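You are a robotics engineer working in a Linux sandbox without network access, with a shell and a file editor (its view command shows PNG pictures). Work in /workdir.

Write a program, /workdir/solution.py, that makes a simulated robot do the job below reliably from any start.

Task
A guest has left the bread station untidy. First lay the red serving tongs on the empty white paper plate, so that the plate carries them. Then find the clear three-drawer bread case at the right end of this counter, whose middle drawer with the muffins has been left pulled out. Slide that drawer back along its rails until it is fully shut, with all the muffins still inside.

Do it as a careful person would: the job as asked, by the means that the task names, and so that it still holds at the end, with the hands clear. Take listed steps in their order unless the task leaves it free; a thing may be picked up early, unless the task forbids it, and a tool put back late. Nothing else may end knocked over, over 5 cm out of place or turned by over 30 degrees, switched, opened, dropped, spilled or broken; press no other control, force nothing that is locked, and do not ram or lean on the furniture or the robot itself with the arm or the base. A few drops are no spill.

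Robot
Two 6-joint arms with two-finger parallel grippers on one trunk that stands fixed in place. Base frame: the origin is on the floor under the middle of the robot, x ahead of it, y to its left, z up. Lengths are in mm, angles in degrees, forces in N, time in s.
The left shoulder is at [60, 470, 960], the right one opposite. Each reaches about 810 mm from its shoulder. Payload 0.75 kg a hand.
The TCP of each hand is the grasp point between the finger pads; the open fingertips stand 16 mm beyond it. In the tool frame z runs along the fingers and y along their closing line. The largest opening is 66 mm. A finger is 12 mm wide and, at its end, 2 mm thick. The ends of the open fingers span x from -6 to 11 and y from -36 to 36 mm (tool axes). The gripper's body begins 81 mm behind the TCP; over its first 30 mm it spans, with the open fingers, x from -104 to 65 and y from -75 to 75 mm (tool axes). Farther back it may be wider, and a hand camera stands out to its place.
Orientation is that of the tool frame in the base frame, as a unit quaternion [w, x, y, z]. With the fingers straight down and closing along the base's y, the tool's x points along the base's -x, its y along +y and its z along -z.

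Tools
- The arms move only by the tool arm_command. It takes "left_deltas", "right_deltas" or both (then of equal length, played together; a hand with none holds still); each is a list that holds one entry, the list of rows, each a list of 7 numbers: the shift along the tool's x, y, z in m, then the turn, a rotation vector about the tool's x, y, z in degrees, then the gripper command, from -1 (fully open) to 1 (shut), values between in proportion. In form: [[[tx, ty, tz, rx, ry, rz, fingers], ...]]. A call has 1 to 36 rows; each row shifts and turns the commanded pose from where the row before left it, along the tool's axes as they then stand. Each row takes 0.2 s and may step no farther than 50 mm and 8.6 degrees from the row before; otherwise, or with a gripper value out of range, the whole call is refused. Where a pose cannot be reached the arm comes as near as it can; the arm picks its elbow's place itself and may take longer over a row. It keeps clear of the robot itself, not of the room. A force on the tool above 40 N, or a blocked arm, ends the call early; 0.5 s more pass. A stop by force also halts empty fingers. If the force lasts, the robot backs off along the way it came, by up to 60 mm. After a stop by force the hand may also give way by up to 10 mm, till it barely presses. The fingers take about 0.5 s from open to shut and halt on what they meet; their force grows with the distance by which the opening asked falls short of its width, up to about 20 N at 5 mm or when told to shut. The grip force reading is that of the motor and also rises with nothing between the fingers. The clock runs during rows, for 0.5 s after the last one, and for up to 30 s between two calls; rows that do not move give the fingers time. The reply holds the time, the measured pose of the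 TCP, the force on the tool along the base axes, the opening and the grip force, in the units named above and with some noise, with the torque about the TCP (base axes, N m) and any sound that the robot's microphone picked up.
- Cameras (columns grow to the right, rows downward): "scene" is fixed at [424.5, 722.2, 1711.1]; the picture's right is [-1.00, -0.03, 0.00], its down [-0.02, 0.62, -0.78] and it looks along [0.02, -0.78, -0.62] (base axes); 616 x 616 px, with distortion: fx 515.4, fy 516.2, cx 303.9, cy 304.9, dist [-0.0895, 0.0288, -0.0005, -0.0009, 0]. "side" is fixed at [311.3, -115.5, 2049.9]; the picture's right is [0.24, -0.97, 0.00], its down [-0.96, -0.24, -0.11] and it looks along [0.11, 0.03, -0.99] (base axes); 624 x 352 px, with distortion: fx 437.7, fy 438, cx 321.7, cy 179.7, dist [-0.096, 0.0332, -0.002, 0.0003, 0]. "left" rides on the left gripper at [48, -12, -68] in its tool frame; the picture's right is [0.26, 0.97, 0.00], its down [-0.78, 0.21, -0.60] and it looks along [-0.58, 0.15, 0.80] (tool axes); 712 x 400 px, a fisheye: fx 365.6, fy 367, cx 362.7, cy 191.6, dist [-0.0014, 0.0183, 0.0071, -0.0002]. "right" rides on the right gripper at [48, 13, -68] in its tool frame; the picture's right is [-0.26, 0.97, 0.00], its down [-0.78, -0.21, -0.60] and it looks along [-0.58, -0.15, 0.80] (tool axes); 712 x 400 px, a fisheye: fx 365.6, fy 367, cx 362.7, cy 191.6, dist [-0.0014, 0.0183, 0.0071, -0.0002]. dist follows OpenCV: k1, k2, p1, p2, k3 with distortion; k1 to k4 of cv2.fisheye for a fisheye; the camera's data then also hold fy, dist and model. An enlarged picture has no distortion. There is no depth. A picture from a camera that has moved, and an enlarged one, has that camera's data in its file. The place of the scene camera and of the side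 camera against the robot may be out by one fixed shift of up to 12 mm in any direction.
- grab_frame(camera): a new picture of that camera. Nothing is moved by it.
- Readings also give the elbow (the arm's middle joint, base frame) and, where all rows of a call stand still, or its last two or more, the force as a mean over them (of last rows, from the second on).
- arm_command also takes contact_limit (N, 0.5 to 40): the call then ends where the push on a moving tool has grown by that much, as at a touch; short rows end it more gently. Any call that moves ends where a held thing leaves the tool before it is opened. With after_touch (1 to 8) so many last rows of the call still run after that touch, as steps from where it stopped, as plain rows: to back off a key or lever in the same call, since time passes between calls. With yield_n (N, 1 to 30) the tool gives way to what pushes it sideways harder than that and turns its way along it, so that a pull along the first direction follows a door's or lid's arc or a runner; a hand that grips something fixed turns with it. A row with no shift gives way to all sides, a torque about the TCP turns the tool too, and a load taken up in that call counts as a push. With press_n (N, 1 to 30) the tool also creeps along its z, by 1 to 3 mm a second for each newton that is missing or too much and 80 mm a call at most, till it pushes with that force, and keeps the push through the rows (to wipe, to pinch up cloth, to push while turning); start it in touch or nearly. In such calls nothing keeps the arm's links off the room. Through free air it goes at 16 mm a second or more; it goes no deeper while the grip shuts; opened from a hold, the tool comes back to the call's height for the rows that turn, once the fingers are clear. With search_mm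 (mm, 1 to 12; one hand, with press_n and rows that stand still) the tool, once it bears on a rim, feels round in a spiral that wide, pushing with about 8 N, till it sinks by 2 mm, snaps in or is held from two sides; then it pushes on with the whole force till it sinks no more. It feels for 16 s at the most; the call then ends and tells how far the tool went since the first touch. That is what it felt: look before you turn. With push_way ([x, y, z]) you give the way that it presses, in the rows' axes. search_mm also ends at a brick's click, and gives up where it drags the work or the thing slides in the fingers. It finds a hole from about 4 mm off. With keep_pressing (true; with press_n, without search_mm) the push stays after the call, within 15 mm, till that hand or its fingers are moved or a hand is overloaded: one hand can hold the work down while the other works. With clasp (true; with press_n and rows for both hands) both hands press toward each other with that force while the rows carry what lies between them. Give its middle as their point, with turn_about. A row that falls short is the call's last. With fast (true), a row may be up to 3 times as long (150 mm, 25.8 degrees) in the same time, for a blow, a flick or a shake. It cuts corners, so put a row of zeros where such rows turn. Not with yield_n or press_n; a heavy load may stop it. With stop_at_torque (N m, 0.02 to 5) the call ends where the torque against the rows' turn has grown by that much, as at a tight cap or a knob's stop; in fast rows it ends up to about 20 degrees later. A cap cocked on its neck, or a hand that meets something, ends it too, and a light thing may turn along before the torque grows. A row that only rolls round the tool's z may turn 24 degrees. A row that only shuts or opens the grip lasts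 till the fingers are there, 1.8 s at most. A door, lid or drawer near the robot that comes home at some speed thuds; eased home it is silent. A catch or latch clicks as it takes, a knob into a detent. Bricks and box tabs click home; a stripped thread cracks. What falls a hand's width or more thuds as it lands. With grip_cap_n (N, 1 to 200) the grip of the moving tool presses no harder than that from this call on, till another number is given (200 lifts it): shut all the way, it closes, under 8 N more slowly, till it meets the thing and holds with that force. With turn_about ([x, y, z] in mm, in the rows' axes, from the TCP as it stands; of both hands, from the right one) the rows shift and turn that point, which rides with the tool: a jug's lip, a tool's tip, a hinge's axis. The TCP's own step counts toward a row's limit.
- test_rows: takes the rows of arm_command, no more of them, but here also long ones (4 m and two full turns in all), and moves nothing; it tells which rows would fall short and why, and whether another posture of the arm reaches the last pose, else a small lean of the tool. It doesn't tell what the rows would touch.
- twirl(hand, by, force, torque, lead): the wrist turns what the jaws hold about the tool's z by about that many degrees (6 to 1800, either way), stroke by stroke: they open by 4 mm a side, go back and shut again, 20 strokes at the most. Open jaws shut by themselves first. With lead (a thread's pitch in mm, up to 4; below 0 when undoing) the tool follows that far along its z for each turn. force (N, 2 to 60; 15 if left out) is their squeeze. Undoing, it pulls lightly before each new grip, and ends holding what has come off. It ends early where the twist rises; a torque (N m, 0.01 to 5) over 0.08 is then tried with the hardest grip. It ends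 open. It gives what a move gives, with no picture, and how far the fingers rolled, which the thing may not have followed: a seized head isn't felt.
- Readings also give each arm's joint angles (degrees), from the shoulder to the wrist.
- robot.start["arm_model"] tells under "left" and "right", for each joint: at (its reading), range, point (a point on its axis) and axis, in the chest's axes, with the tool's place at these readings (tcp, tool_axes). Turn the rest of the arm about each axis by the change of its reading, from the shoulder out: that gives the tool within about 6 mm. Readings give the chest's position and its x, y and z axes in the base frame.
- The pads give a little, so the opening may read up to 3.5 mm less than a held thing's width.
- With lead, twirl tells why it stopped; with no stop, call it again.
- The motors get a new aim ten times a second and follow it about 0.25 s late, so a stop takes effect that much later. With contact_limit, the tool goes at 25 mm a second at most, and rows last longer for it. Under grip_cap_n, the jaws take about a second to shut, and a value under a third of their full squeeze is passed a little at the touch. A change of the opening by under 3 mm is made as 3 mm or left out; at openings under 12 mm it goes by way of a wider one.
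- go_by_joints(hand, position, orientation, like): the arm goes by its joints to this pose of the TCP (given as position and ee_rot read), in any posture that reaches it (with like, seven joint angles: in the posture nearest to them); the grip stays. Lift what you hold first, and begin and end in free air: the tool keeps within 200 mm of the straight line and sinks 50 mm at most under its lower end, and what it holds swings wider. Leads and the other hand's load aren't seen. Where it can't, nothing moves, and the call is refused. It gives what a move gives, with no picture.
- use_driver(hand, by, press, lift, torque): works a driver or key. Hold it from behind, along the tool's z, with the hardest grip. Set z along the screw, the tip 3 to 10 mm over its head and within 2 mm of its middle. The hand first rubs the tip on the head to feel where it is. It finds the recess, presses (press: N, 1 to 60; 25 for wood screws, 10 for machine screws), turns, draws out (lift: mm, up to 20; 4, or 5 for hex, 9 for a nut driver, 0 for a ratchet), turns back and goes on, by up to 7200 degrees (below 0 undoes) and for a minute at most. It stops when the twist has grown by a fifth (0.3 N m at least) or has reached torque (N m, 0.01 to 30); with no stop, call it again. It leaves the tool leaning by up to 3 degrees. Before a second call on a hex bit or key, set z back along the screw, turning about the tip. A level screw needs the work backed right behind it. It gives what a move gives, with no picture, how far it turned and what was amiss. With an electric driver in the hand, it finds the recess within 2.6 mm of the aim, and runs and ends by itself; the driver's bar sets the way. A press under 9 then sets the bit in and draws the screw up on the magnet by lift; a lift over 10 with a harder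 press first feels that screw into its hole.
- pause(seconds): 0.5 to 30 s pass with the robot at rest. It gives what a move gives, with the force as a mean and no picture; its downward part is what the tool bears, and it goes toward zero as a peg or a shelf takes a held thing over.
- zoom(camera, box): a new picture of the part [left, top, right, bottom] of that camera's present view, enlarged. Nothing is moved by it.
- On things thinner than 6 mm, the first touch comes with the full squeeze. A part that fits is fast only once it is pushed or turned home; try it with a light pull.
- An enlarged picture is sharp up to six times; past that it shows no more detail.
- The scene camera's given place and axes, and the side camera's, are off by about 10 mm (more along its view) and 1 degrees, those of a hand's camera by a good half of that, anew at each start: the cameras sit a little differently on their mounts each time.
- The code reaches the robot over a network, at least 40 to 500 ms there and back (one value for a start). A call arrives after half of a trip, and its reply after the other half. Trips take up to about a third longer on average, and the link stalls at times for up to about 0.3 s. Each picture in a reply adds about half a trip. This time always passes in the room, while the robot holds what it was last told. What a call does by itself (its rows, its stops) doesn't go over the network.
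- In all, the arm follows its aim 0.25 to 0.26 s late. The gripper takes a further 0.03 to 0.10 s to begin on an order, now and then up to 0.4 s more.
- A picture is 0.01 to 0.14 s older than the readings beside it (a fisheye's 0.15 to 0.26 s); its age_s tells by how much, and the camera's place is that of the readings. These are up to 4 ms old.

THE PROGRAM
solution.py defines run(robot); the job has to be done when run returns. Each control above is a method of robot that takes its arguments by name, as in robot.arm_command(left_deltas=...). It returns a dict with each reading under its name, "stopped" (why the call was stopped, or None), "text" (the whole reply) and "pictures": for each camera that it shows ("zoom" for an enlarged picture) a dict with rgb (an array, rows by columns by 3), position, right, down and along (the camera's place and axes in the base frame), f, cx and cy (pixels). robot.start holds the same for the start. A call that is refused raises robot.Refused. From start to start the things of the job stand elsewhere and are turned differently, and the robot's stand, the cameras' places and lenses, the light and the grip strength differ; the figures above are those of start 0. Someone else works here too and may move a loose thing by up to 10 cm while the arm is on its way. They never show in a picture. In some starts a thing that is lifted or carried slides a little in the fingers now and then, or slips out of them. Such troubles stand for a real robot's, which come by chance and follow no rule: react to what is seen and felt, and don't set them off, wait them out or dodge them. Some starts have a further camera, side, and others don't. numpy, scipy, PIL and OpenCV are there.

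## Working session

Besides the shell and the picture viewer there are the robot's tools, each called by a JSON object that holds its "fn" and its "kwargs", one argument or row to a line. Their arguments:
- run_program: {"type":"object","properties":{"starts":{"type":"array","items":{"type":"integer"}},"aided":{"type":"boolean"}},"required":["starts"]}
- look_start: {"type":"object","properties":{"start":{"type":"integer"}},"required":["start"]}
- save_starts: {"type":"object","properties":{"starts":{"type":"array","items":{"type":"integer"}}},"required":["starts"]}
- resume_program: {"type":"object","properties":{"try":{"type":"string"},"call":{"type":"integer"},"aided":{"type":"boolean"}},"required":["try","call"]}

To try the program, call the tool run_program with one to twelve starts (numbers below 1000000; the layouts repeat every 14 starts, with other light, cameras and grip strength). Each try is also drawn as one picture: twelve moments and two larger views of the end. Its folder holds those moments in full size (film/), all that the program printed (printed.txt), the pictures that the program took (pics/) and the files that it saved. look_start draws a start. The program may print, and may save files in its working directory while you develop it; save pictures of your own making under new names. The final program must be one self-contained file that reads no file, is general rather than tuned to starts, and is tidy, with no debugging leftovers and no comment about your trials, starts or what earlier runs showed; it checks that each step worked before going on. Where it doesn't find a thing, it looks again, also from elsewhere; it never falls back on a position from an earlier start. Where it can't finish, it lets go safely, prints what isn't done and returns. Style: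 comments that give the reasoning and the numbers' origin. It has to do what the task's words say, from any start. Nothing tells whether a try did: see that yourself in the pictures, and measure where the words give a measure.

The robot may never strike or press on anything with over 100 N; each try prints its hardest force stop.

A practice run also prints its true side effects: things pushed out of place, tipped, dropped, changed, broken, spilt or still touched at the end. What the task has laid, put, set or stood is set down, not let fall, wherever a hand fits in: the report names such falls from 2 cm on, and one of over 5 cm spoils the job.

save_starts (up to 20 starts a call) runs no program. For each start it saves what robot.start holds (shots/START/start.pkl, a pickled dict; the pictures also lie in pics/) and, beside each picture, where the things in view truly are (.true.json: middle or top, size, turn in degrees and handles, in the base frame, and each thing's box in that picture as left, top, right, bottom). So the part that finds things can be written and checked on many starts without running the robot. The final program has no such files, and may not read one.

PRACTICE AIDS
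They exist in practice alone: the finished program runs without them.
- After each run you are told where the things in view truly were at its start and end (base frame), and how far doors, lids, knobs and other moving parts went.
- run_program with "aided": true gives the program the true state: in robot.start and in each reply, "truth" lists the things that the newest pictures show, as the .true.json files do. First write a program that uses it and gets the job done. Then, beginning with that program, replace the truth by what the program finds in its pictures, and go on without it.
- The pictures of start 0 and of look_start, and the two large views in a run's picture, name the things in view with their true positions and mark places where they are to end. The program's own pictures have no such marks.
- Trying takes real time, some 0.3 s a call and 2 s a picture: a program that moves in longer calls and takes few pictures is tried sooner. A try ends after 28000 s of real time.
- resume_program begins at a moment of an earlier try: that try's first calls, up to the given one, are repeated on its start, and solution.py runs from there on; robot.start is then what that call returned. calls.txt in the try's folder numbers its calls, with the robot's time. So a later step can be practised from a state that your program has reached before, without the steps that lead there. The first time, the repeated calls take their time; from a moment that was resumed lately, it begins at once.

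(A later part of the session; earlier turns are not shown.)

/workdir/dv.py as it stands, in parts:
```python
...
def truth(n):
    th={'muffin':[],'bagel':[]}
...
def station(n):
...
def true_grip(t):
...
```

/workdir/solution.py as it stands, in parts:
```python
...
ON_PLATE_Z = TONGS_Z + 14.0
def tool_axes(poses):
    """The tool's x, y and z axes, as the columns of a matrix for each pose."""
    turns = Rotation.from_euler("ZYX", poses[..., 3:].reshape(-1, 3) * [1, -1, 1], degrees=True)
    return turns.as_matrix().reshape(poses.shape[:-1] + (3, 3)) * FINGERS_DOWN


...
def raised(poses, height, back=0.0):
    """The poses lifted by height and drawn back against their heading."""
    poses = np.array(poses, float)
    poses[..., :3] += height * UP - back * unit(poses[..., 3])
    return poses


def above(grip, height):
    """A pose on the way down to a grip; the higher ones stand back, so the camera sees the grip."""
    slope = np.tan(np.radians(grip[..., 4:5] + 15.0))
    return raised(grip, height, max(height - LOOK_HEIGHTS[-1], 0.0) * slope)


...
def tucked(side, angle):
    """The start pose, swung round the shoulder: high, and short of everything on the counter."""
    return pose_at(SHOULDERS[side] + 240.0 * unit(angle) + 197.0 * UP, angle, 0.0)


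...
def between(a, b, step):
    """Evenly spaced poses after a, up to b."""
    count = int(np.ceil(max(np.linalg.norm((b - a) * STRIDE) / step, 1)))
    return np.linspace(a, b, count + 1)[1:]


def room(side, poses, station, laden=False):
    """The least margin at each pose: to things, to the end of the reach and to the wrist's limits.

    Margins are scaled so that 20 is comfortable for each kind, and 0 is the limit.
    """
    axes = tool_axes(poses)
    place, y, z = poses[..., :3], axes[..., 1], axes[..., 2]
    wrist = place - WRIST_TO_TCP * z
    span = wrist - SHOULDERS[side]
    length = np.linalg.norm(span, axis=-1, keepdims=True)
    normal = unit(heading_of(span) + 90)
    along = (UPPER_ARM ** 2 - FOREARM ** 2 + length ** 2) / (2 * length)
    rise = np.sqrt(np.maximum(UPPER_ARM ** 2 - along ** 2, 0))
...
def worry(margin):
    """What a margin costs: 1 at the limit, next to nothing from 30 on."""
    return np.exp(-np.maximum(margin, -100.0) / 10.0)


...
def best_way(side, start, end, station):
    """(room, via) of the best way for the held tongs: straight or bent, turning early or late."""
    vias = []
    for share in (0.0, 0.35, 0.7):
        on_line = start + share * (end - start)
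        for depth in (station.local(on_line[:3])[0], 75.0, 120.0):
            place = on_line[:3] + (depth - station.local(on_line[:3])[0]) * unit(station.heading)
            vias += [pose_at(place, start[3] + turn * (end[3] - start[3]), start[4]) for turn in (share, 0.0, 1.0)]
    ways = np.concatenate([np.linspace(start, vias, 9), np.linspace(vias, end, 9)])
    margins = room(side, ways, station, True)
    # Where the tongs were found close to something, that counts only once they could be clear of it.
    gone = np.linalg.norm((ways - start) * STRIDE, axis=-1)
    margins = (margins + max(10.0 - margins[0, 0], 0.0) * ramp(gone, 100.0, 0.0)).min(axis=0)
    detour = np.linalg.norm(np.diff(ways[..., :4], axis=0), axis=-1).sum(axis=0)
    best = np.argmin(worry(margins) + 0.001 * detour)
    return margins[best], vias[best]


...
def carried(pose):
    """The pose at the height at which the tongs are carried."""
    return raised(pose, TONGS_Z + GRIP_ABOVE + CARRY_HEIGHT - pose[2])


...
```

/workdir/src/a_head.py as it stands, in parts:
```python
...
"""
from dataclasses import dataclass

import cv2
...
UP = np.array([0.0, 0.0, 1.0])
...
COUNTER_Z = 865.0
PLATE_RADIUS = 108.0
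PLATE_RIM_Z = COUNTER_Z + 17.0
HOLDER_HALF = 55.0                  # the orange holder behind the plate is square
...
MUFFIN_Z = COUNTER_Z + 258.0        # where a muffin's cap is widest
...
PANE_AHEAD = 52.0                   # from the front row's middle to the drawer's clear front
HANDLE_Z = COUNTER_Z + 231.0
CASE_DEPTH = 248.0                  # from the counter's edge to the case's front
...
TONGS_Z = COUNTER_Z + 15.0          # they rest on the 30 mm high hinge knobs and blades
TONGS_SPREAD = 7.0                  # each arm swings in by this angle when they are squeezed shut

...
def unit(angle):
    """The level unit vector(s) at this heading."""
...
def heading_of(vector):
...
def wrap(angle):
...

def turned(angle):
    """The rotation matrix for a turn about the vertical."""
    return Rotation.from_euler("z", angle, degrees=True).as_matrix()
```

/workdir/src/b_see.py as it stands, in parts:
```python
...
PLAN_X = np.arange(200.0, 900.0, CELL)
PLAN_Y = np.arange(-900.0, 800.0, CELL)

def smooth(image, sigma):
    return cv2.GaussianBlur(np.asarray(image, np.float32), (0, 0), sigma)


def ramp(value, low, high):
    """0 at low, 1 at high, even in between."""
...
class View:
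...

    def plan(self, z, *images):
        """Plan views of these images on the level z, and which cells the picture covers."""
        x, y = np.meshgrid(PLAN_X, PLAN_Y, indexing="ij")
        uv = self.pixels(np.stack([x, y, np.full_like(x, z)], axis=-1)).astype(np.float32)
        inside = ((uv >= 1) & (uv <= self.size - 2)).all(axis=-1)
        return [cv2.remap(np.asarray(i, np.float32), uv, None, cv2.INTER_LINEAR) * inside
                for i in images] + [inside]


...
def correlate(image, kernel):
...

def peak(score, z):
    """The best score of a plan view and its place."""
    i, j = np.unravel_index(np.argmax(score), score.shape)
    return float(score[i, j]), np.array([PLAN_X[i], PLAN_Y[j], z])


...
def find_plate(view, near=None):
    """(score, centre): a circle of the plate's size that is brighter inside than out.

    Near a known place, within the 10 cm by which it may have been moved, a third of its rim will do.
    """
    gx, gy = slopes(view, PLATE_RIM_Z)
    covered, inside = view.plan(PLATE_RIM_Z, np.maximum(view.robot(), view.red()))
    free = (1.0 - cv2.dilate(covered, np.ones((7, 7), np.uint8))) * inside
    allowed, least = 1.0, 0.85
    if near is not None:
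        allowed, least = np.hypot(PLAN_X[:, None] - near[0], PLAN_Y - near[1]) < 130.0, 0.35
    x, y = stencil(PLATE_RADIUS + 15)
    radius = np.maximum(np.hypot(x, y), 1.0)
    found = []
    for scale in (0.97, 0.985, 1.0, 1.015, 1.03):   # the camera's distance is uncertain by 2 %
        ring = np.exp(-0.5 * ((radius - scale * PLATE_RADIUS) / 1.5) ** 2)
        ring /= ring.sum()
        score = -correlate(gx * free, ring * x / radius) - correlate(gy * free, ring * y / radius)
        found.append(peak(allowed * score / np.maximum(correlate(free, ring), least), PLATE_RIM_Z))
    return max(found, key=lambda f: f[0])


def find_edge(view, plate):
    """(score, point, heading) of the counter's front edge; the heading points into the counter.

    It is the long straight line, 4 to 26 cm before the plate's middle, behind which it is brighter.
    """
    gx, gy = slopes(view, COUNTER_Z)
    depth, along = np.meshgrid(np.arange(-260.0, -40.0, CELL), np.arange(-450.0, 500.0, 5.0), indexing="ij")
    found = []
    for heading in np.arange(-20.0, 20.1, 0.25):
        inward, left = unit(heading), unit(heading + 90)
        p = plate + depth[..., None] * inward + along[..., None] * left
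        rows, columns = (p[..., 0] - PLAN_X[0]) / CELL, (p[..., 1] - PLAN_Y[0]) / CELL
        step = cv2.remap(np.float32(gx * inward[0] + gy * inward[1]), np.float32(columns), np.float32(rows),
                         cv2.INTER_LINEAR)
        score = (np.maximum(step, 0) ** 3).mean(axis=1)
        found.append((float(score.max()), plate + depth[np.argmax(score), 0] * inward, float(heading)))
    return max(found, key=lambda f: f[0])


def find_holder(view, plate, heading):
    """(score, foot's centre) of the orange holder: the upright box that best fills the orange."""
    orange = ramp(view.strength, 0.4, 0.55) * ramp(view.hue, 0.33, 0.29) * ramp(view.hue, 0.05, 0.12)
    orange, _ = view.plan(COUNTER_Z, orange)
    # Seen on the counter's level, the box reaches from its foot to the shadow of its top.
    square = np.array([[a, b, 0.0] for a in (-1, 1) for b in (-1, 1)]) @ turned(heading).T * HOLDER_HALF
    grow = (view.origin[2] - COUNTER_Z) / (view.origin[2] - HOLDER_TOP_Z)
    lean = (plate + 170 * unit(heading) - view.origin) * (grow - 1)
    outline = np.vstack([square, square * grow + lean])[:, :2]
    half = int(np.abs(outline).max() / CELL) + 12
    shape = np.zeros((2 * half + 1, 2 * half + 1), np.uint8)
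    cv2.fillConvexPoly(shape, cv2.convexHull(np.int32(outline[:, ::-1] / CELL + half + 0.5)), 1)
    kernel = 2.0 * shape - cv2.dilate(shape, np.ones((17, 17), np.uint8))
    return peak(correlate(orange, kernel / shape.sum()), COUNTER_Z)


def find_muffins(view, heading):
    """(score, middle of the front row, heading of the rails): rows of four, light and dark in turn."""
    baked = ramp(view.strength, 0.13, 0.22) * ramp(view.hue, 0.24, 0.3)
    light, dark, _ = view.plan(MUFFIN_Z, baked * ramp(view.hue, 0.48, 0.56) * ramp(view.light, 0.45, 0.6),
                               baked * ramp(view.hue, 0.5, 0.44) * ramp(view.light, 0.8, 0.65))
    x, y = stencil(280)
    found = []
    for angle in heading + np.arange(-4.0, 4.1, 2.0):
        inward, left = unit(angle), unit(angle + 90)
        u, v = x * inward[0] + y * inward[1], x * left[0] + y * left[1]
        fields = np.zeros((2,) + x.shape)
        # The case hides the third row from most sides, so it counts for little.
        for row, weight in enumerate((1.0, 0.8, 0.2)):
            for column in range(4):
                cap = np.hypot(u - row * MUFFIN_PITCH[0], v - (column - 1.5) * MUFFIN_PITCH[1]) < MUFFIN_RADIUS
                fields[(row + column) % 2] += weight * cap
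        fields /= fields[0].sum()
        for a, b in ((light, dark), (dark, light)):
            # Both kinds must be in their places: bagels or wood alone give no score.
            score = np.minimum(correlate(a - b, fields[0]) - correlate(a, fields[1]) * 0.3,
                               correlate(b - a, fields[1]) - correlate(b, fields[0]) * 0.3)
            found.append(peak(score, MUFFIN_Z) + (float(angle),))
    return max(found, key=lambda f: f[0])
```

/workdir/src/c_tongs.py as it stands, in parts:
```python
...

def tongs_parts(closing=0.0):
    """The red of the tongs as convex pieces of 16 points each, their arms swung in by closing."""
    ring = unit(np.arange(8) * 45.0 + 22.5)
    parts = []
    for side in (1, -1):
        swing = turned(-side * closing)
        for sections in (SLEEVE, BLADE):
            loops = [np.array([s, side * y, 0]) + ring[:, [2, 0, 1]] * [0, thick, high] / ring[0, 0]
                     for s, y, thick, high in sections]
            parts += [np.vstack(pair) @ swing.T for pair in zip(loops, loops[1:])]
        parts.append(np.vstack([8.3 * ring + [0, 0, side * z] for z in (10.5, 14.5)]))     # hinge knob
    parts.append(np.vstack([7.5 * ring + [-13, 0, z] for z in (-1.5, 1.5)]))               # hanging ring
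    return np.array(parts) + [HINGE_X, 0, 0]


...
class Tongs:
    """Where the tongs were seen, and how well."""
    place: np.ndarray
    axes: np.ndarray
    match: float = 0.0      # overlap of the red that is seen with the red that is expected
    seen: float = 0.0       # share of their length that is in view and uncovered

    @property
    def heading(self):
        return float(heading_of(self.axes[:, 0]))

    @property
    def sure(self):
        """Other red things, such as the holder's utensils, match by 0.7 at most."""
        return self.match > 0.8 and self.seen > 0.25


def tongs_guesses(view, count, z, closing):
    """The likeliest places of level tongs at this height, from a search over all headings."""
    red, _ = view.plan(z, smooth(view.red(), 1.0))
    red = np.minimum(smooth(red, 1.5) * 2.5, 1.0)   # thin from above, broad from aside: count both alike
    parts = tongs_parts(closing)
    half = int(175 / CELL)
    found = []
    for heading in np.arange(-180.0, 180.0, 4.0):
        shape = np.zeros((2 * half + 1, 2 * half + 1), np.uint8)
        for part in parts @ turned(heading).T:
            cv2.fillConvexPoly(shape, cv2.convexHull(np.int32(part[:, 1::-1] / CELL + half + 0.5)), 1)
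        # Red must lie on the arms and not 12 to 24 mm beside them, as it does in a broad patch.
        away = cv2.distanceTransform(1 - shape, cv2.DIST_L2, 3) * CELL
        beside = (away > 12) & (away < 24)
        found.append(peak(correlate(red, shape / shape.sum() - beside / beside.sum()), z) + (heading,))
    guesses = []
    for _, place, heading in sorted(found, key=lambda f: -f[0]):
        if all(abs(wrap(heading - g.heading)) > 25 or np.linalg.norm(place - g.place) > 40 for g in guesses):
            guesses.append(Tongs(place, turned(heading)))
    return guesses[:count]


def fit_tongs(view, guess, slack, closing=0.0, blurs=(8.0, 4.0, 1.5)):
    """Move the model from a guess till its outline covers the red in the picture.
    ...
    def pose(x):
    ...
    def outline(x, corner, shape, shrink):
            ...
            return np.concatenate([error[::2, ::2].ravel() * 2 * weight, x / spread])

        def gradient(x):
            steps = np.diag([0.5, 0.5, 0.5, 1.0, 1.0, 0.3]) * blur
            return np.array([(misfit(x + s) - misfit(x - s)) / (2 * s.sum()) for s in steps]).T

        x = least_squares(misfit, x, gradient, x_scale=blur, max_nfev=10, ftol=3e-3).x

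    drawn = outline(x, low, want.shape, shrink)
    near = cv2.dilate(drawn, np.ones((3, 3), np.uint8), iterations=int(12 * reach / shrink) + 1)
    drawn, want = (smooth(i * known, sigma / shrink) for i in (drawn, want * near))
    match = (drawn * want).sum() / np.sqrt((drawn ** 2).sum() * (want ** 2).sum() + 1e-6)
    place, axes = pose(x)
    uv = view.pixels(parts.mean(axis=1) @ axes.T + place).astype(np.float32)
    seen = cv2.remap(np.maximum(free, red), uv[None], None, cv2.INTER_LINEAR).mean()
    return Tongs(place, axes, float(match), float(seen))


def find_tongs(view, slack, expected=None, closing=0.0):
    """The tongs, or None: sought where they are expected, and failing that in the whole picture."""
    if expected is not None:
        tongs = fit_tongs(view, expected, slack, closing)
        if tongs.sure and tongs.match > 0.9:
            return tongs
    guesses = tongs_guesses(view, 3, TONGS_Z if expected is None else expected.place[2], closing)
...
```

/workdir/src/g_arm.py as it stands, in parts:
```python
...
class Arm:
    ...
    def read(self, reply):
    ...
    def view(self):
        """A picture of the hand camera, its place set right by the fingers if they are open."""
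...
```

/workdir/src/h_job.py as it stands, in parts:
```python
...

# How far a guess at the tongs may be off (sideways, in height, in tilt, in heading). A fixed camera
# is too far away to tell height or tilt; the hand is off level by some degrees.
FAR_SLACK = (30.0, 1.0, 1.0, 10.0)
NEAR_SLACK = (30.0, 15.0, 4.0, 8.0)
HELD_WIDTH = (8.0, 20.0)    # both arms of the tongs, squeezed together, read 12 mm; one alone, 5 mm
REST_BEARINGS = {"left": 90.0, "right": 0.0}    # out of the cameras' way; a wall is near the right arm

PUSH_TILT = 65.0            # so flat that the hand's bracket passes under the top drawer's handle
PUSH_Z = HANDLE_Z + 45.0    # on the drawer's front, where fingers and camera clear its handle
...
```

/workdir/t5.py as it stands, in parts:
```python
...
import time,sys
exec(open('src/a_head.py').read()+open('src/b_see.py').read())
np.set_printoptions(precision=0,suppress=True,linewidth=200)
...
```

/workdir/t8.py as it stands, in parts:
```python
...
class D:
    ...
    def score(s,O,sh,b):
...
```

View /workdir/pics/m.png

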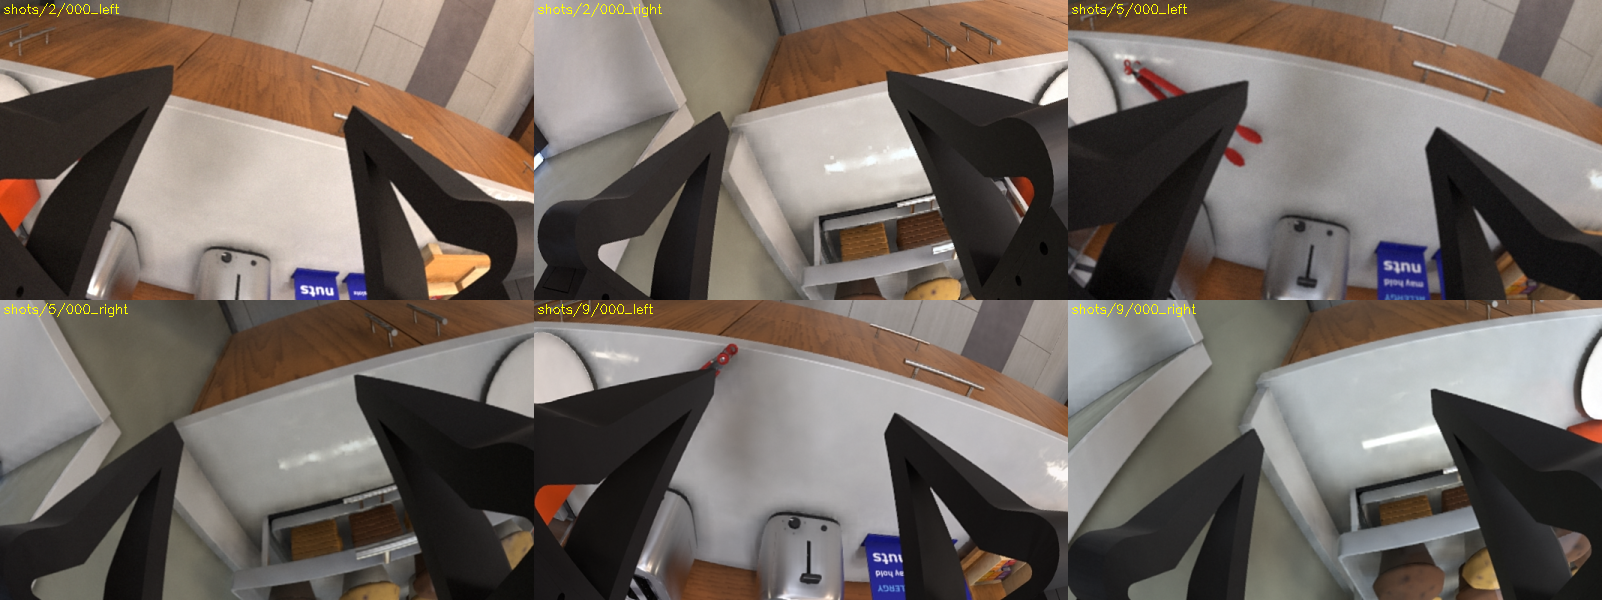

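```bash
cd /workdir && cp -r src src_v1 && python3 - <<'E'
import re
def sub(f,a,b):
    s=open(f).read(); assert s.count(a)==1,(f,a,s.count(a)); open(f,'w').write(s.replace(a,b))

# ---- head
f='src/a_head.py'
sub(f,'''from dataclasses import dataclass
''','''from collections import namedtuple
from dataclasses import dataclass
''')
sub(f,'''TONGS_SPREAD = 7.0 ''','''ON_PLATE_Z = TONGS_Z + 14.0         # across the plate, their arms rest on its rim
TONGS_SPREAD = 7.0 ''')
sub(f,'''def turned(angle):''','''def apart(a, b):
    """The level distance between places."""
    return np.linalg.norm(np.asarray(a)[..., :2] - np.asarray(b)[..., :2], axis=-1)


def turned(angle):''')

# ---- finders give a Find or None
f='src/b_see.py'
sub(f,'''

def smooth(image, sigma):''','''
# What a search gives. Scores run from 0 to 1; the least that each search accepts lies between what
# a partly hidden thing scores and what the best look-alike does.
Find = namedtuple("Find", "score place heading")


def smooth(image, sigma):''')
sub(f,'''    def plan(self, z, *images):''','''    def on_level(self, point, z):
        """The point at the height z that the camera sees in line with this one."""
        return point + (self.origin - point) * (z - point[2]) / (self.origin[2] - point[2])

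    def plan(self, z, *images):''')
sub(f,'''def peak(score, z):
    """The best score of a plan view and its place."""
    i, j = np.unravel_index(np.argmax(score), score.shape)
    return float(score[i, j]), np.array([PLAN_X[i], PLAN_Y[j], z])
''','''def within(radius, place):
    """The cells of a plan view that lie this near to a place."""
    return np.hypot(PLAN_X[:, None] - place[0], PLAN_Y - place[1]) < radius


def peak(score, z, heading=0.0):
    """The best cell of a plan view of scores."""
    i, j = np.unravel_index(np.argmax(score), score.shape)
    return Find(float(score[i, j]), np.array([PLAN_X[i], PLAN_Y[j], z]), float(heading))


def best_of(finds, least):
    """The best of these finds, or None if it scores too little."""
    best = max(finds, key=lambda find: find.score)
    note("best", least, best)
    return best if best.score > least else None
''')
sub(f,'''    """(score, centre): a circle of the plate's size that is brighter inside than out.''','''    """The plate's centre: a circle of its size that is brighter inside than out.''')
sub(f,'''    allowed, least = 1.0, 0.85
    if near is not None:
        allowed, least = np.hypot(PLAN_X[:, None] - near[0], PLAN_Y - near[1]) < 130.0, 0.35
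''','''    allowed, share = (1.0, 0.85) if near is None else (within(130.0, near), 0.35)
''')
sub(f,'''np.maximum(correlate(free, ring), least), PLATE_RIM_Z))
    return max(found, key=lambda f: f[0])''','''np.maximum(correlate(free, ring), share), PLATE_RIM_Z))
    return best_of(found, 0.65)''')
sub(f,'''"""(score, point, heading) of the counter's front edge; the heading points into the counter.''','''"""A point on the counter's front edge; the heading points into the counter.''')
sub(f,'''        found.append((float(score.max()), plate + depth[np.argmax(score), 0] * inward, float(heading)))
    return max(found, key=lambda f: f[0])''','''        found.append(Find(score.max(), plate + depth[np.argmax(score), 0] * inward, heading))
    return best_of(found, 0.55)''')
sub(f,'''"""(score, foot's centre) of the orange holder: the upright box that best fills the orange."""''','''"""The middle of the orange holder's foot: the upright box that best fills the orange."""''')
sub(f,'''    return peak(correlate(orange, kernel / shape.sum()), COUNTER_Z)''','''    return best_of([peak(correlate(orange, kernel / shape.sum()), COUNTER_Z, heading)], 0.3)''')
sub(f,'''"""(score, middle of the front row, heading of the rails): rows of four, light and dark in turn."""''','''"""The middle of the muffins' front row: they stand in rows of four, light and dark in turn."""''')
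sub(f,'''            found.append(peak(score, MUFFIN_Z) + (float(angle),))
    return max(found, key=lambda f: f[0])''','''            found.append(peak(score, MUFFIN_Z, angle))
    return best_of(found, 0.4)''')

# ---- tongs
f='src/c_tongs.py'
sub(f,'''    @property
    def sure(self):
        """Other red things, such as the holder's utensils, match by 0.7 at most."""
        return self.match > 0.8 and self.seen > 0.25


def tongs_guesses(view, count, z, closing):
    """The likeliest places of level tongs at this height, from a search over all headings."""
    red, _ = view.plan(z, smooth(view.red(), 1.0))
    red = np.minimum(smooth(red, 1.5) * 2.5, 1.0)   # thin from above, broad from aside: count both alike
    parts = tongs_parts(closing)
''','''    @property
    def sure(self):
        """Open, level tongs match other red things, such as the holder's utensils, by 0.7 at most."""
        return self.match > 0.8 and self.seen > 0.25

    def level(self):
        return Tongs(self.place, turned(self.heading))


def tongs_guesses(view, z, allowed):
    """The three likeliest places of open tongs at this height, from a search over all headings."""
    red, _ = view.plan(z, smooth(view.red(), 1.0))
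    red = np.minimum(smooth(red, 1.5) * 2.5, 1.0)   # thin from above, broad from aside: count both alike
    parts = tongs_parts()
''')
sub(f,'''        found.append(peak(correlate(red, shape / shape.sum() - beside / beside.sum()), z) + (heading,))
    guesses = []
    for _, place, heading in sorted(found, key=lambda f: -f[0]):
        if all(abs(wrap(heading - g.heading)) > 25 or np.linalg.norm(place - g.place) > 40 for g in guesses):
            guesses.append(Tongs(place, turned(heading)))
    return guesses[:count]
''','''        found.append(peak(allowed * correlate(red, shape / shape.sum() - beside / beside.sum()), z, heading))
    guesses = []
    for _, place, heading in sorted(found, key=lambda find: -find.score):
        if all(abs(wrap(heading - g.heading)) > 25 or apart(place, g.place) > 40 for g in guesses):
            guesses.append(Tongs(place, turned(heading)))
    return guesses[:3]
''')
sub(f,'''    drawn = outline(x, low, want.shape, shrink)
''','''    # Stood on end or moved far in height, the model would fit any red streak.
    if abs(x[2]) > 50.0 or np.hypot(x[3], x[4]) > 22.0:
        return Tongs(*pose(x))
    drawn = outline(x, low, want.shape, shrink)
''')
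s=open(f).read(); i=s.index('def find_tongs(')
s=s[:i]+'''def find_tongs(view, expected=None):
    """The open tongs, or None. If they aren't just where expected, they were moved by 10 cm at most."""
    slack, fits = NEAR_SLACK if view.fisheye else FAR_SLACK, []
    if expected is None:
        guesses = tongs_guesses(view, TONGS_Z, 1.0)
    else:
        fits.append(fit_tongs(view, expected.level(), slack))
        if fits[0].sure and fits[0].match > 0.9:
            return fits[0]
        guesses = tongs_guesses(view, expected.place[2], within(200.0, expected.place))
    fits += [fit_tongs(view, guess, slack) for guess in guesses]
    return max((fit for fit in fits if fit.sure), key=lambda fit: fit.match + 0.1 * fit.seen, default=None)


'''
s=s.replace('''

def tongs_parts(''','''
# How far a guess at the tongs may be off (sideways, in height, in tilt, in heading). A fixed camera
# is too far away to tell height or tilt; the hand, and its camera, is off level by some degrees.
FAR_SLACK = (30.0, 1.0, 1.0, 10.0)
NEAR_SLACK = (30.0, 15.0, 4.0, 8.0)


def tongs_parts(''',1)
open(f,'w').write(s)
E
cat > src/e_station.py <<'E'
# ---------------------------------------------------------------------------------------------
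# The station as a whole

class Station:
    """Where the things on the counter are, and which camera showed each."""

    def __init__(self):
        self.places, self.headings, self.cameras = {}, {}, {}

    def enter(self, name, camera, find):
        self.places[name], self.headings[name], self.cameras[name] = find.place, find.heading, camera

    def shift(self, camera, by):
        """Move all that this camera showed."""
        for name in self.places:
            if self.cameras[name] == camera:
                self.places[name] = self.places[name] + by

    @property
    def heading(self):
        """Into the counter, and so along the drawer's rails."""
        return self.headings["counter"]

    def local(self, points):
        """Points in the counter's frame: depth behind its edge, way along it to the left, and height."""
        return (points - self.places["counter"] * [1, 1, 0]) @ turned(self.heading)

    def placed(self, local):
        return local @ turned(self.heading).T + self.places["counter"] * [1, 1, 0]

    def obstacles(self):
        """Boxes, as their low and high corners in the counter's frame."""
        (deep, aside, _), (row, middle, _) = (self.local(self.places[name]) for name in ("holder", "muffins"))
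        pane, half = row - PANE_AHEAD - 6.0, HOLDER_HALF + 3.0
        return np.array([
            [(285, -3000, 0), (900, 3000, COUNTER_Z + 195)],                                # the toasters
            [(deep - half, aside - half, 0), (900, aside + half, COUNTER_Z + 310)],         # holder and utensils
            [(CASE_DEPTH, middle - 220, 0), (900, middle + 220, 2000)],                     # the case
            [(pane, middle - 205, HANDLE_Z - 45), (900, middle + 205, HANDLE_Z + 150)],     # the drawer
            [(pane - 40, middle - 60, HANDLE_Z - 12), (900, middle + 60, HANDLE_Z + 12)]])  # its handle


E
cat > src/f_plan.py <<'E'
# ---------------------------------------------------------------------------------------------
# Planning
#
# A pose is (x, y, z, heading, tilt, lean): the fingers point forward along the heading by the tilt
# from straight down, and close across it; planned poses have no lean, so they close level.
# Headings aren't wrapped along a way, so that the wrist turns through the side on which it can.

SHOULDERS = {"left": np.array([60.0, 470.0, 960.0]), "right": np.array([60.0, -470.0, 960.0])}
UPPER_ARM, FOREARM, WRIST_TO_TCP = 306.0, 300.0, 200.0      # from the arm model's joint points
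FINGERS_DOWN = np.array([-1.0, 1.0, -1.0])                  # the tool's axes at no heading or tilt
STRIDE = np.array([1.0, 1.0, 1.0, 3.0, 3.0, 3.0])           # along a way, a degree counts as 3 mm
# With the wrist this far from the shoulder, the elbow's lever has shrunk to 78 mm, and its
# friction of about 3 N m reads as the 40 N at which the arm stops.
WRIST_REACH = 585.0

# Balls (x, y, z, radius) in the tool frame that cover the hand above its fingertips: the fingers,
# the body, the camera, the bracket opposite it and the wrist.
HAND_BALLS = np.array([(0, 34, 0, 14), (0, -34, 0, 14), (0, 40, -45, 26), (0, -40, -45, 26),
                       (0, 45, -100, 38), (0, -45, -100, 38), (40, 0, -88, 30), (-82, 0, -118, 42),
                       (0, 0, -155, 45), (0, 0, -200, 45)], float)

# Three things lengthen the reach: tilting the hand, gripping the tongs short of their middle, and
# laying their middle short of the plate's. The last two are used only as far as needed.
TILTS = (0.0, 10.0, 20.0, 26.0, 32.0, 37.0)     # from 45 on, the camera would touch the tongs
GRIPS_SHORT = (0.0, 18.0)                       # 18 mm towards the blades they are 47 mm wide
GOALS_SHORT = (0.0, 10.0, 20.0, 30.0)           # the plate's flat floor is 75 mm in radius

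GRIP_ABOVE = 5.0                        # TCP over the tongs' axis: the fingertips end 3 mm above the counter
LOOK_HEIGHTS = (115.0, 70.0, 38.0)      # from 38 mm over the grip, the fingertips clear the tongs
CARRY_HEIGHT = 45.0                     # 28 mm over the plate's rim, and a slip from there falls under 5 cm

Grip = namedtuple("Grip", "side heading tilt short")


def tool_axes(poses):
    """The tool's x, y and z axes, as the columns of a matrix for each pose."""
    turns = Rotation.from_euler("ZYX", poses[..., 3:].reshape(-1, 3) * [1, -1, 1], degrees=True)
    return turns.as_matrix().reshape(poses.shape[:-1] + (3, 3)) * FINGERS_DOWN


def pose_at(place, heading, tilt):
    poses = np.zeros(np.broadcast_shapes(np.shape(place)[:-1], np.shape(heading)) + (6,))
    poses[..., :3], poses[..., 3], poses[..., 4] = place, heading, tilt
    return poses


def raised(poses, height, back=0.0):
    """The poses lifted by height and drawn back against their heading."""
    poses = np.array(poses, float)
    poses[..., :3] += height * UP - back * unit(poses[..., 3])
    return poses


def above(pose, height):
    """A pose on the way down to a grip; the higher ones stand back, so the camera sees the grip."""
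    slope = np.tan(np.radians(pose[..., 4:5] + 15.0))
    return raised(pose, height, max(height - LOOK_HEIGHTS[-1], 0.0) * slope)


def carried(pose):
    """The pose at the height at which the tongs are carried."""
    return raised(pose, TONGS_Z + GRIP_ABOVE + CARRY_HEIGHT - pose[2])


def bearing(side, place):
    return heading_of(np.asarray(place)[..., :3] - SHOULDERS[side])


def tucked(side, angle):
    """The start pose, swung round the shoulder: high, and short of everything on the counter."""
    return pose_at(SHOULDERS[side] + 240.0 * unit(angle) + 197.0 * UP, angle, 0.0)


def holding(grip, places, headings):
    """The poses of a hand with this grip on tongs whose middle is at these places."""
    outward = bearing(grip.side, places)
    return raised(pose_at(places, outward + wrap(headings - outward), grip.tilt), GRIP_ABOVE, grip.short)


def between(a, b, step):
    """Evenly spaced poses after a, up to b."""
    count = int(np.ceil(max(np.linalg.norm((b - a) * STRIDE) / step, 1)))
    return np.linspace(a, b, count + 1)[1:]


def joints(side, poses):
    """Where the elbow and the wrist are at these poses; the elbow stands over the line to the wrist."""
    wrist = poses[..., :3] - WRIST_TO_TCP * tool_axes(poses)[..., 2]
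    span = wrist - SHOULDERS[side]
    length = np.linalg.norm(span, axis=-1, keepdims=True)
    along = (UPPER_ARM ** 2 - FOREARM ** 2 + length ** 2) / (2 * length)
    rise = np.sqrt(np.maximum(UPPER_ARM ** 2 - along ** 2, 0))
    return SHOULDERS[side] + (along * span + rise * np.cross(span, unit(heading_of(span) + 90))) / length, wrist


def room(side, poses, station, laden=False):
    """The least margin at each pose: to things, to the end of the reach and to the wrist's limits.

    Margins are scaled so that 20 is comfortable for each kind, and 0 is the limit.
    """
    def direction(vectors):
        return vectors / (np.linalg.norm(vectors, axis=-1, keepdims=True) + 1e-9)

    def angle(a, b):
        return np.degrees(np.arccos(np.clip((a * b).sum(axis=-1), -1, 1)))

    place, axes = poses[..., :3], tool_axes(poses)
    elbow, wrist = joints(side, poses)
    outward, forearm = bearing(side, wrist), direction(wrist - elbow)
    bend, pivot = angle(forearm, axes[..., 2]), direction(np.cross(forearm, axes[..., 2]))
    # The wrist bends to 126 degrees and is awkward when nearly straight; its two rolls end at 175.
    margins = [WRIST_REACH - np.linalg.norm(wrist - SHOULDERS[side], axis=-1),
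               3 * (bend - 12), 2 * (120 - bend), 110 - angle(pivot, unit(outward + 90)),
               160 - angle(pivot, axes[..., 1]), 150 - np.abs(poses[..., 3] - outward)]

    balls = [place[..., None, :] + HAND_BALLS[:, :3] @ axes.swapaxes(-1, -2),
             wrist[..., None, :] - np.array([[80.0], [160.0], [240.0]]) * forearm[..., None, :]]
    radii = [HAND_BALLS[:, 3], [40.0] * 3]
    if laden:
        # Shut tongs, long enough either way that it doesn't matter which end is ahead.
        balls.append(place[..., None, :] + np.linspace(-140, 150, 9)[:, None] * unit(poses[..., None, 3]))
        radii.append([15.0] * 9)
        # Their weight stays well over the counter, should they slip out.
        margins.append(station.local(place)[..., 0] - 40.0)
    points, radii = station.local(np.concatenate(balls, axis=-2)), np.concatenate(radii)
    for low, high in station.obstacles():
        gap = np.linalg.norm(np.maximum(np.maximum(low - points, points - high), 0), axis=-1) - radii
        margins.append(0.6 * (gap.min(axis=-1) - 5.0))
    return np.min(margins, axis=0)


def worry(margin):
    """What a margin costs: 1 at the limit, next to nothing from 30 on."""
    return np.exp(-np.maximum(margin, -100.0) / 10.0)


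def stand_room(side, poses, station, laden=False):
    """The room at these poses on the counter, and all the way to them from the tucked pose."""
    way = [above(poses, height) for height in (0.0,) + LOOK_HEIGHTS]
    start = tucked(side, bearing(side, way[-1]))
    way += [way[-1] + share * (start - way[-1]) for share in (0.2, 0.4, 0.7)]
    margin = room(side, np.stack(way), station).min(axis=0)
    return np.minimum(margin, room(side, poses, station, True)) if laden else margin


def best_way(side, start, end, station):
    """(room, via) of the best way for the held tongs: straight or bent, turning early or late."""
    vias = []
    for share in (0.0, 0.35, 0.7):
        on_line = (start + share * (end - start))[:3]
        straight = station.local(on_line)[0]
        for depth in (straight, 75.0, 120.0):
            place = on_line + (depth - straight) * unit(station.heading)
            vias += [pose_at(place, start[3] + turn * (end[3] - start[3]), start[4]) for turn in (share, 0, 1)]
    ways = np.concatenate([np.linspace(start, vias, 9), np.linspace(vias, end, 9)])
    margins = room(side, ways, station, True)
    # Where the tongs were found close to something, that counts only once they could be clear of it.
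    gone = np.linalg.norm((ways - start) * STRIDE, axis=-1)
    margins = (margins + max(10.0 - margins[0, 0], 0.0) * ramp(gone, 100.0, 0.0)).min(axis=0)
    detour = np.linalg.norm(np.diff(ways[..., :4], axis=0), axis=-1).sum(axis=0)
    best = np.argmin(worry(margins) + 0.001 * detour)
    return margins[best], vias[best]


@dataclass
class Leg:
    """One arm takes the tongs, carries them and lays them down with their middle at the goal."""
    cost: float
    margin: float
    grip: Grip
    start: np.ndarray
    end: np.ndarray
    goal: np.ndarray

    @property
    def onto_plate(self):
        return self.goal[2] == ON_PLATE_Z


def grips_on(heading, sides=tuple(SHOULDERS), flips=(0.0, 180.0)):
    """The grips on tongs that lie along this heading."""
    return [Grip(side, heading + flip, tilt, short)
            for side in sides for flip in flips for tilt in TILTS for short in GRIPS_SHORT]


def awkwardness(grip):
    """Among equals, a middling tilt and a grip in the middle are best."""
    return 0.0007 * (grip.tilt - 20.0) ** 2 + 0.025 * abs(grip.short)


def plate_goals(station):
    """(places, the hand's headings, costs) of the ways in which the tongs may lie on the plate."""
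    headings, short = (a.ravel() for a in np.meshgrid(np.arange(-180.0, 180.0, 10.0), GOALS_SHORT))
    places = station.places["plate"] - short[:, None] * unit(headings)
    places[:, 2] = ON_PLATE_Z
    return places, headings, (short / 28.0) ** 2


def relay_goals(station):
    """The same for free spots on the counter; their cost is that of a further leg to the plate."""
    depth, along, headings = (a.ravel() for a in np.meshgrid(
        (75.0, 115.0, 155.0), np.arange(140.0, 420.0, 35.0), np.arange(-180.0, 180.0, 15.0)))
    plate = station.places["plate"]
    places = station.placed(np.stack([depth, station.local(plate)[1] + along, np.full_like(depth, TONGS_Z)], -1))
    # Open, the tongs are up to 75 mm wide; they are to lie 25 mm clear of the plate.
    axis = places + np.linspace(-120, 120, 7)[:, None, None] * unit(headings)
    free = apart(axis, plate).min(axis=0) > PLATE_RADIUS + 60
    places, headings = places[free], headings[free]
    on_plate, turns, extra = plate_goals(station)
    onward = []
    for grip in grips_on(0.0):
        at_plate = stand_room(grip.side, holding(grip, on_plate, turns), station, True)
        at_spots = stand_room(grip.side, holding(grip, places, headings + grip.heading), station)
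        # The tongs come to lie a centimetre off the spot; the end counts twice, as it does in a leg.
        onward.append(worry(at_spots - 10.0) + (2 * worry(at_plate) + extra).min() + awkwardness(grip))
    return places, headings, np.min(onward, axis=0)


def best_leg(station, place, grips, goals):
    """The best leg with one of these grips, from tongs at this place to one of these goals."""
    places, headings, extra = goals
    legs = []
    for grip in grips:
        start, ends = holding(grip, place, grip.heading), holding(grip, places, headings)
        at_start, at_ends = stand_room(grip.side, start, station), stand_room(grip.side, ends, station, True)
        # Among equals, take the shortest turn and way.
        costs = (worry(at_start) + worry(at_ends) + extra + awkwardness(grip)
                 + 0.0005 * apart(ends, start) + 0.002 * np.abs(ends[:, 3] - start[3]))
        legs += [Leg(costs[i], min(at_start, at_ends[i]), grip, start, ends[i], places[i])
                 for i in np.argsort(costs)[:8]]

    # The way between can only add to the cost, so it is worked out for the cheapest legs alone.
    best = None
    for leg in sorted(legs, key=lambda leg: leg.cost):
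        if best and leg.cost >= best.cost:
            break
        margin, _ = best_way(leg.grip.side, carried(leg.start), carried(leg.end), station)
        leg.cost, leg.margin = leg.cost + worry(margin), min(leg.margin, margin)
        if not best or leg.cost < best.cost:
            best = leg
    return best


def plan_leg(station, place, grips):
    """The next leg: onto the plate, or, where that is too tight, to a free spot for another grip."""
    direct = best_leg(station, place, grips, plate_goals(station))
    if direct.margin >= 5.0:
        return direct
    relay = best_leg(station, place, grips, relay_goals(station))
    return relay if relay.cost + 1.0 < direct.cost else direct      # handling them twice is a risk too


E
cat > t11.py <<'E'
from dv import *
import time,sys
def note(*a): pass
exec(''.join(open(f).read() for f in sorted(glob.glob('src/[a-f]_*.py'))))
np.set_printoptions(precision=0,suppress=True,linewidth=200)
def true_station(n,err=np.zeros(3)):
    T=truth(n); o,R=station(n); hd=np.degrees(np.arctan2(R[1,0],R[0,0])); f=lambda *p:o+R@np.array(p,float)+err
    st=Station()
    for k,p in dict(counter=f(-63,350,865),plate=f(48,350,882),holder=f(218,300,865),muffins=f(88,0,1123)).items(): st.enter(k,'scene',Find(1,p,hd))
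    return st,Tongs(true_grip(T['roll tongs'])+err,turned(T['roll tongs']['yaw']))
def show(L,st):
    m,via=best_way(L.grip.side,carried(L.start),carried(L.end),st)
    return '%s plate=%d cost %.2f margin %.0f tilt %.0f short %.0f off %.0f'%(L.grip.side,L.onto_plate,L.cost,L.margin,L.grip.tilt,L.grip.short,apart(L.goal,st.places['plate']))+' %s %s %s'%(L.start[:4],via[[0,1,3]],L.end[:4])+' g %.0f w %.0f e %.0f'%(stand_room(L.grip.side,L.start,st),m,stand_room(L.grip.side,L.end,st,True))
if __name__=='__main__':
  err=np.array([float(a) for a in sys.argv[1:3]]+[0]) if len(sys.argv)>2 else np.zeros(3)
  for n in range(14):
    st,t=true_station(n,err); t0=time.time(); L=plan_leg(st,t.place,grips_on(t.heading))
    print(n,show(L,st),'%.1fs'%(time.time()-t0))
    if not L.onto_plate:
        L=plan_leg(st,L.goal,grips_on(L.end[3])); print('   ->',show(L,st))
E
python3 t11.py; echo; python3 t11.py 15 -22
```

```text
0 left plate=1 cost 1.18 margin 6 tilt 37 short 0 off 0 [533. 264. 885.  15.] [483. 172. -70.] [516.  -1. 899. -70.] g 65 w 6 e 20 0.5s
1 left plate=1 cost 1.25 margin 2 tilt 26 short 0 off 0 [511. 205. 885.  24.] [454. 136. -60.] [498.  18. 899. -60.] g 49 w 2 e 18 2.6s
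2 left plate=1 cost 1.52 margin 10 tilt 37 short 18 off 10 [591. 201. 885.  -6.] [530. 141. -60.] [550.  28. 899. -60.] g 63 w 10 e 18 0.4s
3 left plate=1 cost 0.85 margin 17 tilt 32 short 0 off 10 [430. 279. 882. -36.] [449.  58. -70.] [457. -37. 899. -70.] g 17 w 24 e 22 0.4s
4 left plate=1 cost 0.57 margin 22 tilt 32 short 0 off 0 [ 497.  286.  885. -108.] [ 497.  286. -108.] [481. -13. 899. -70.] g 30 w 24 e 22 0.4s
5 left plate=1 cost 1.49 margin 17 tilt 37 short 0 off 20 [ 494.  225.  885. -116.] [506.  52. -77.] [512. -23. 899. -60.] g 17 w 18 e 17 0.4s
6 left plate=1 cost 1.42 margin 3 tilt 32 short 0 off 0 [501. 301. 885.  40.] [435. 196.  -6.] [490.  22. 899. -90.] g 48 w 3 e 16 2.6s
7 left plate=0 cost 2.58 margin 9 tilt 37 short 18 off 179 [512.  11. 885.  -6.] [491.  -0.  -4.] [452. -23. 885.  -0.] g 15 w 10 e 9 2.2s
   -> right plate=1 cost 0.79 margin 11 tilt 32 short 0 off 0 [470. -23. 885.  -0.] [ 485. -147.   30.] [ 492. -200.  899.   30.] g 28 w 18 e 11
8 left plate=1 cost 0.92 margin 10 tilt 32 short 0 off 0 [524. 194. 885. -27.] [453. 117. -60.] [488. -25. 899. -60.] g 45 w 10 e 14 0.4s
9 left plate=1 cost 0.35 margin 27 tilt 26 short 0 off 0 [471. 307. 885. -38.] [446. 210. -70.] [482.  29. 899. -70.] g 55 w 27 e 29 0.4s
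10 left plate=1 cost 1.41 margin 14 tilt 37 short 18 off 10 [513. 194. 885. -48.] [502. 110. -70.] [482. -46. 899. -70.] g 36 w 16 e 14 0.4s
11 left plate=1 cost 0.41 margin 25 tilt 20 short 0 off 0 [ 452.  261.  885. -123.] [ 459.  183. -104.] [473.  38. 899. -70.] g 33 w 26 e 25 0.4s
12 left plate=1 cost 0.78 margin 10 tilt 32 short 0 off 0 [497. 244. 885. -26.] [500. 161. -60.] [506.   7. 899. -60.] g 30 w 10 e 25 0.4s
13 left plate=1 cost 1.02 margin 15 tilt 37 short 0 off 10 [481. 271. 885. -98.] [481. 271. -98.] [524. -10. 899. -60.] g 50 w 15 e 15 0.4s

0 left plate=1 cost 1.40 margin 7 tilt 37 short 0 off 10 [548. 242. 885.  15.] [498. 153. -60.] [526. -14. 899. -60.] g 67 w 7 e 13 0.4s
1 left plate=1 cost 1.40 margin 2 tilt 37 short 0 off 0 [526. 183. 885.  24.] [469. 114. -60.] [513.  -4. 899. -60.] g 65 w 2 e 19 2.5s
2 left plate=1 cost 2.03 margin 10 tilt 37 short 18 off 20 [606. 179. 885.  -6.] [545. 121. -50.] [555.  10. 899. -50.] g 61 w 10 e 11 0.4s
3 left plate=1 cost 1.39 margin 16 tilt 32 short 18 off 10 [431. 268. 882. -36.] [452.  50. -60.] [461. -44. 899. -60.] g 16 w 19 e 19 0.4s
4 left plate=1 cost 0.86 margin 21 tilt 37 short 0 off 10 [ 512.  264.  885. -108.] [ 512.  264. -108.] [493. -26. 899. -70.] g 26 w 22 e 21 0.4s
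5 left plate=0 cost 2.20 margin 12 tilt 20 short 0 off 282 [ 509.  203.  885. -116.] [ 494.  212. -108.] [ 487.  216.  885. -105.] g 12 w 35 e 35 2.3s
   -> left plate=1 cost 1.97 margin 12 tilt 37 short 18 off 20 [ 492.  233.  885. -105.] [ 492.  233. -105.] [513. -33. 899. -50.] g 43 w 14 e 12
6 left plate=1 cost 1.56 margin 3 tilt 37 short 0 off 10 [516. 279. 885.  40.] [450. 178.  -2.] [503.  10. 899. -80.] g 54 w 3 e 25 2.6s
7 right plate=1 cost 5.44 margin -14 tilt 37 short 18 off 0 [527. -11. 885.  -6.] [515. -88.  30.] [ 491. -231.  899.   30.] g -14 w 10 e 14 2.4s
8 left plate=1 cost 1.16 margin 10 tilt 37 short 0 off 10 [539. 172. 885. -27.] [468.  98. -60.] [498. -38. 899. -60.] g 30 w 10 e 14 0.4s
9 left plate=1 cost 0.50 margin 24 tilt 32 short 0 off 0 [486. 285. 885. -38.] [461. 188. -70.] [497.   7. 899. -70.] g 35 w 26 e 24 0.4s
10 left plate=1 cost 2.27 margin 7 tilt 37 short 18 off 20 [528. 172. 885. -48.] [480.   7. -49.] [482. -65. 899. -50.] g 40 w 7 e 7 0.4s
11 left plate=1 cost 0.57 margin 25 tilt 26 short 0 off 10 [ 467.  239.  885. -123.] [479.  90. -86.] [485.  26. 899. -70.] g 25 w 29 e 27 0.4s
12 left plate=1 cost 1.14 margin 10 tilt 32 short 0 off 10 [512. 222. 885. -26.] [466. 136. -50.] [515.  -7. 899. -50.] g 37 w 10 e 10 0.4s
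13 left plate=1 cost 1.71 margin 17 tilt 37 short 18 off 20 [498. 267. 885. -98.] [498. 267. -98.] [525.  -8. 899. -60.] g 50 w 19 e 17 0.4s
```

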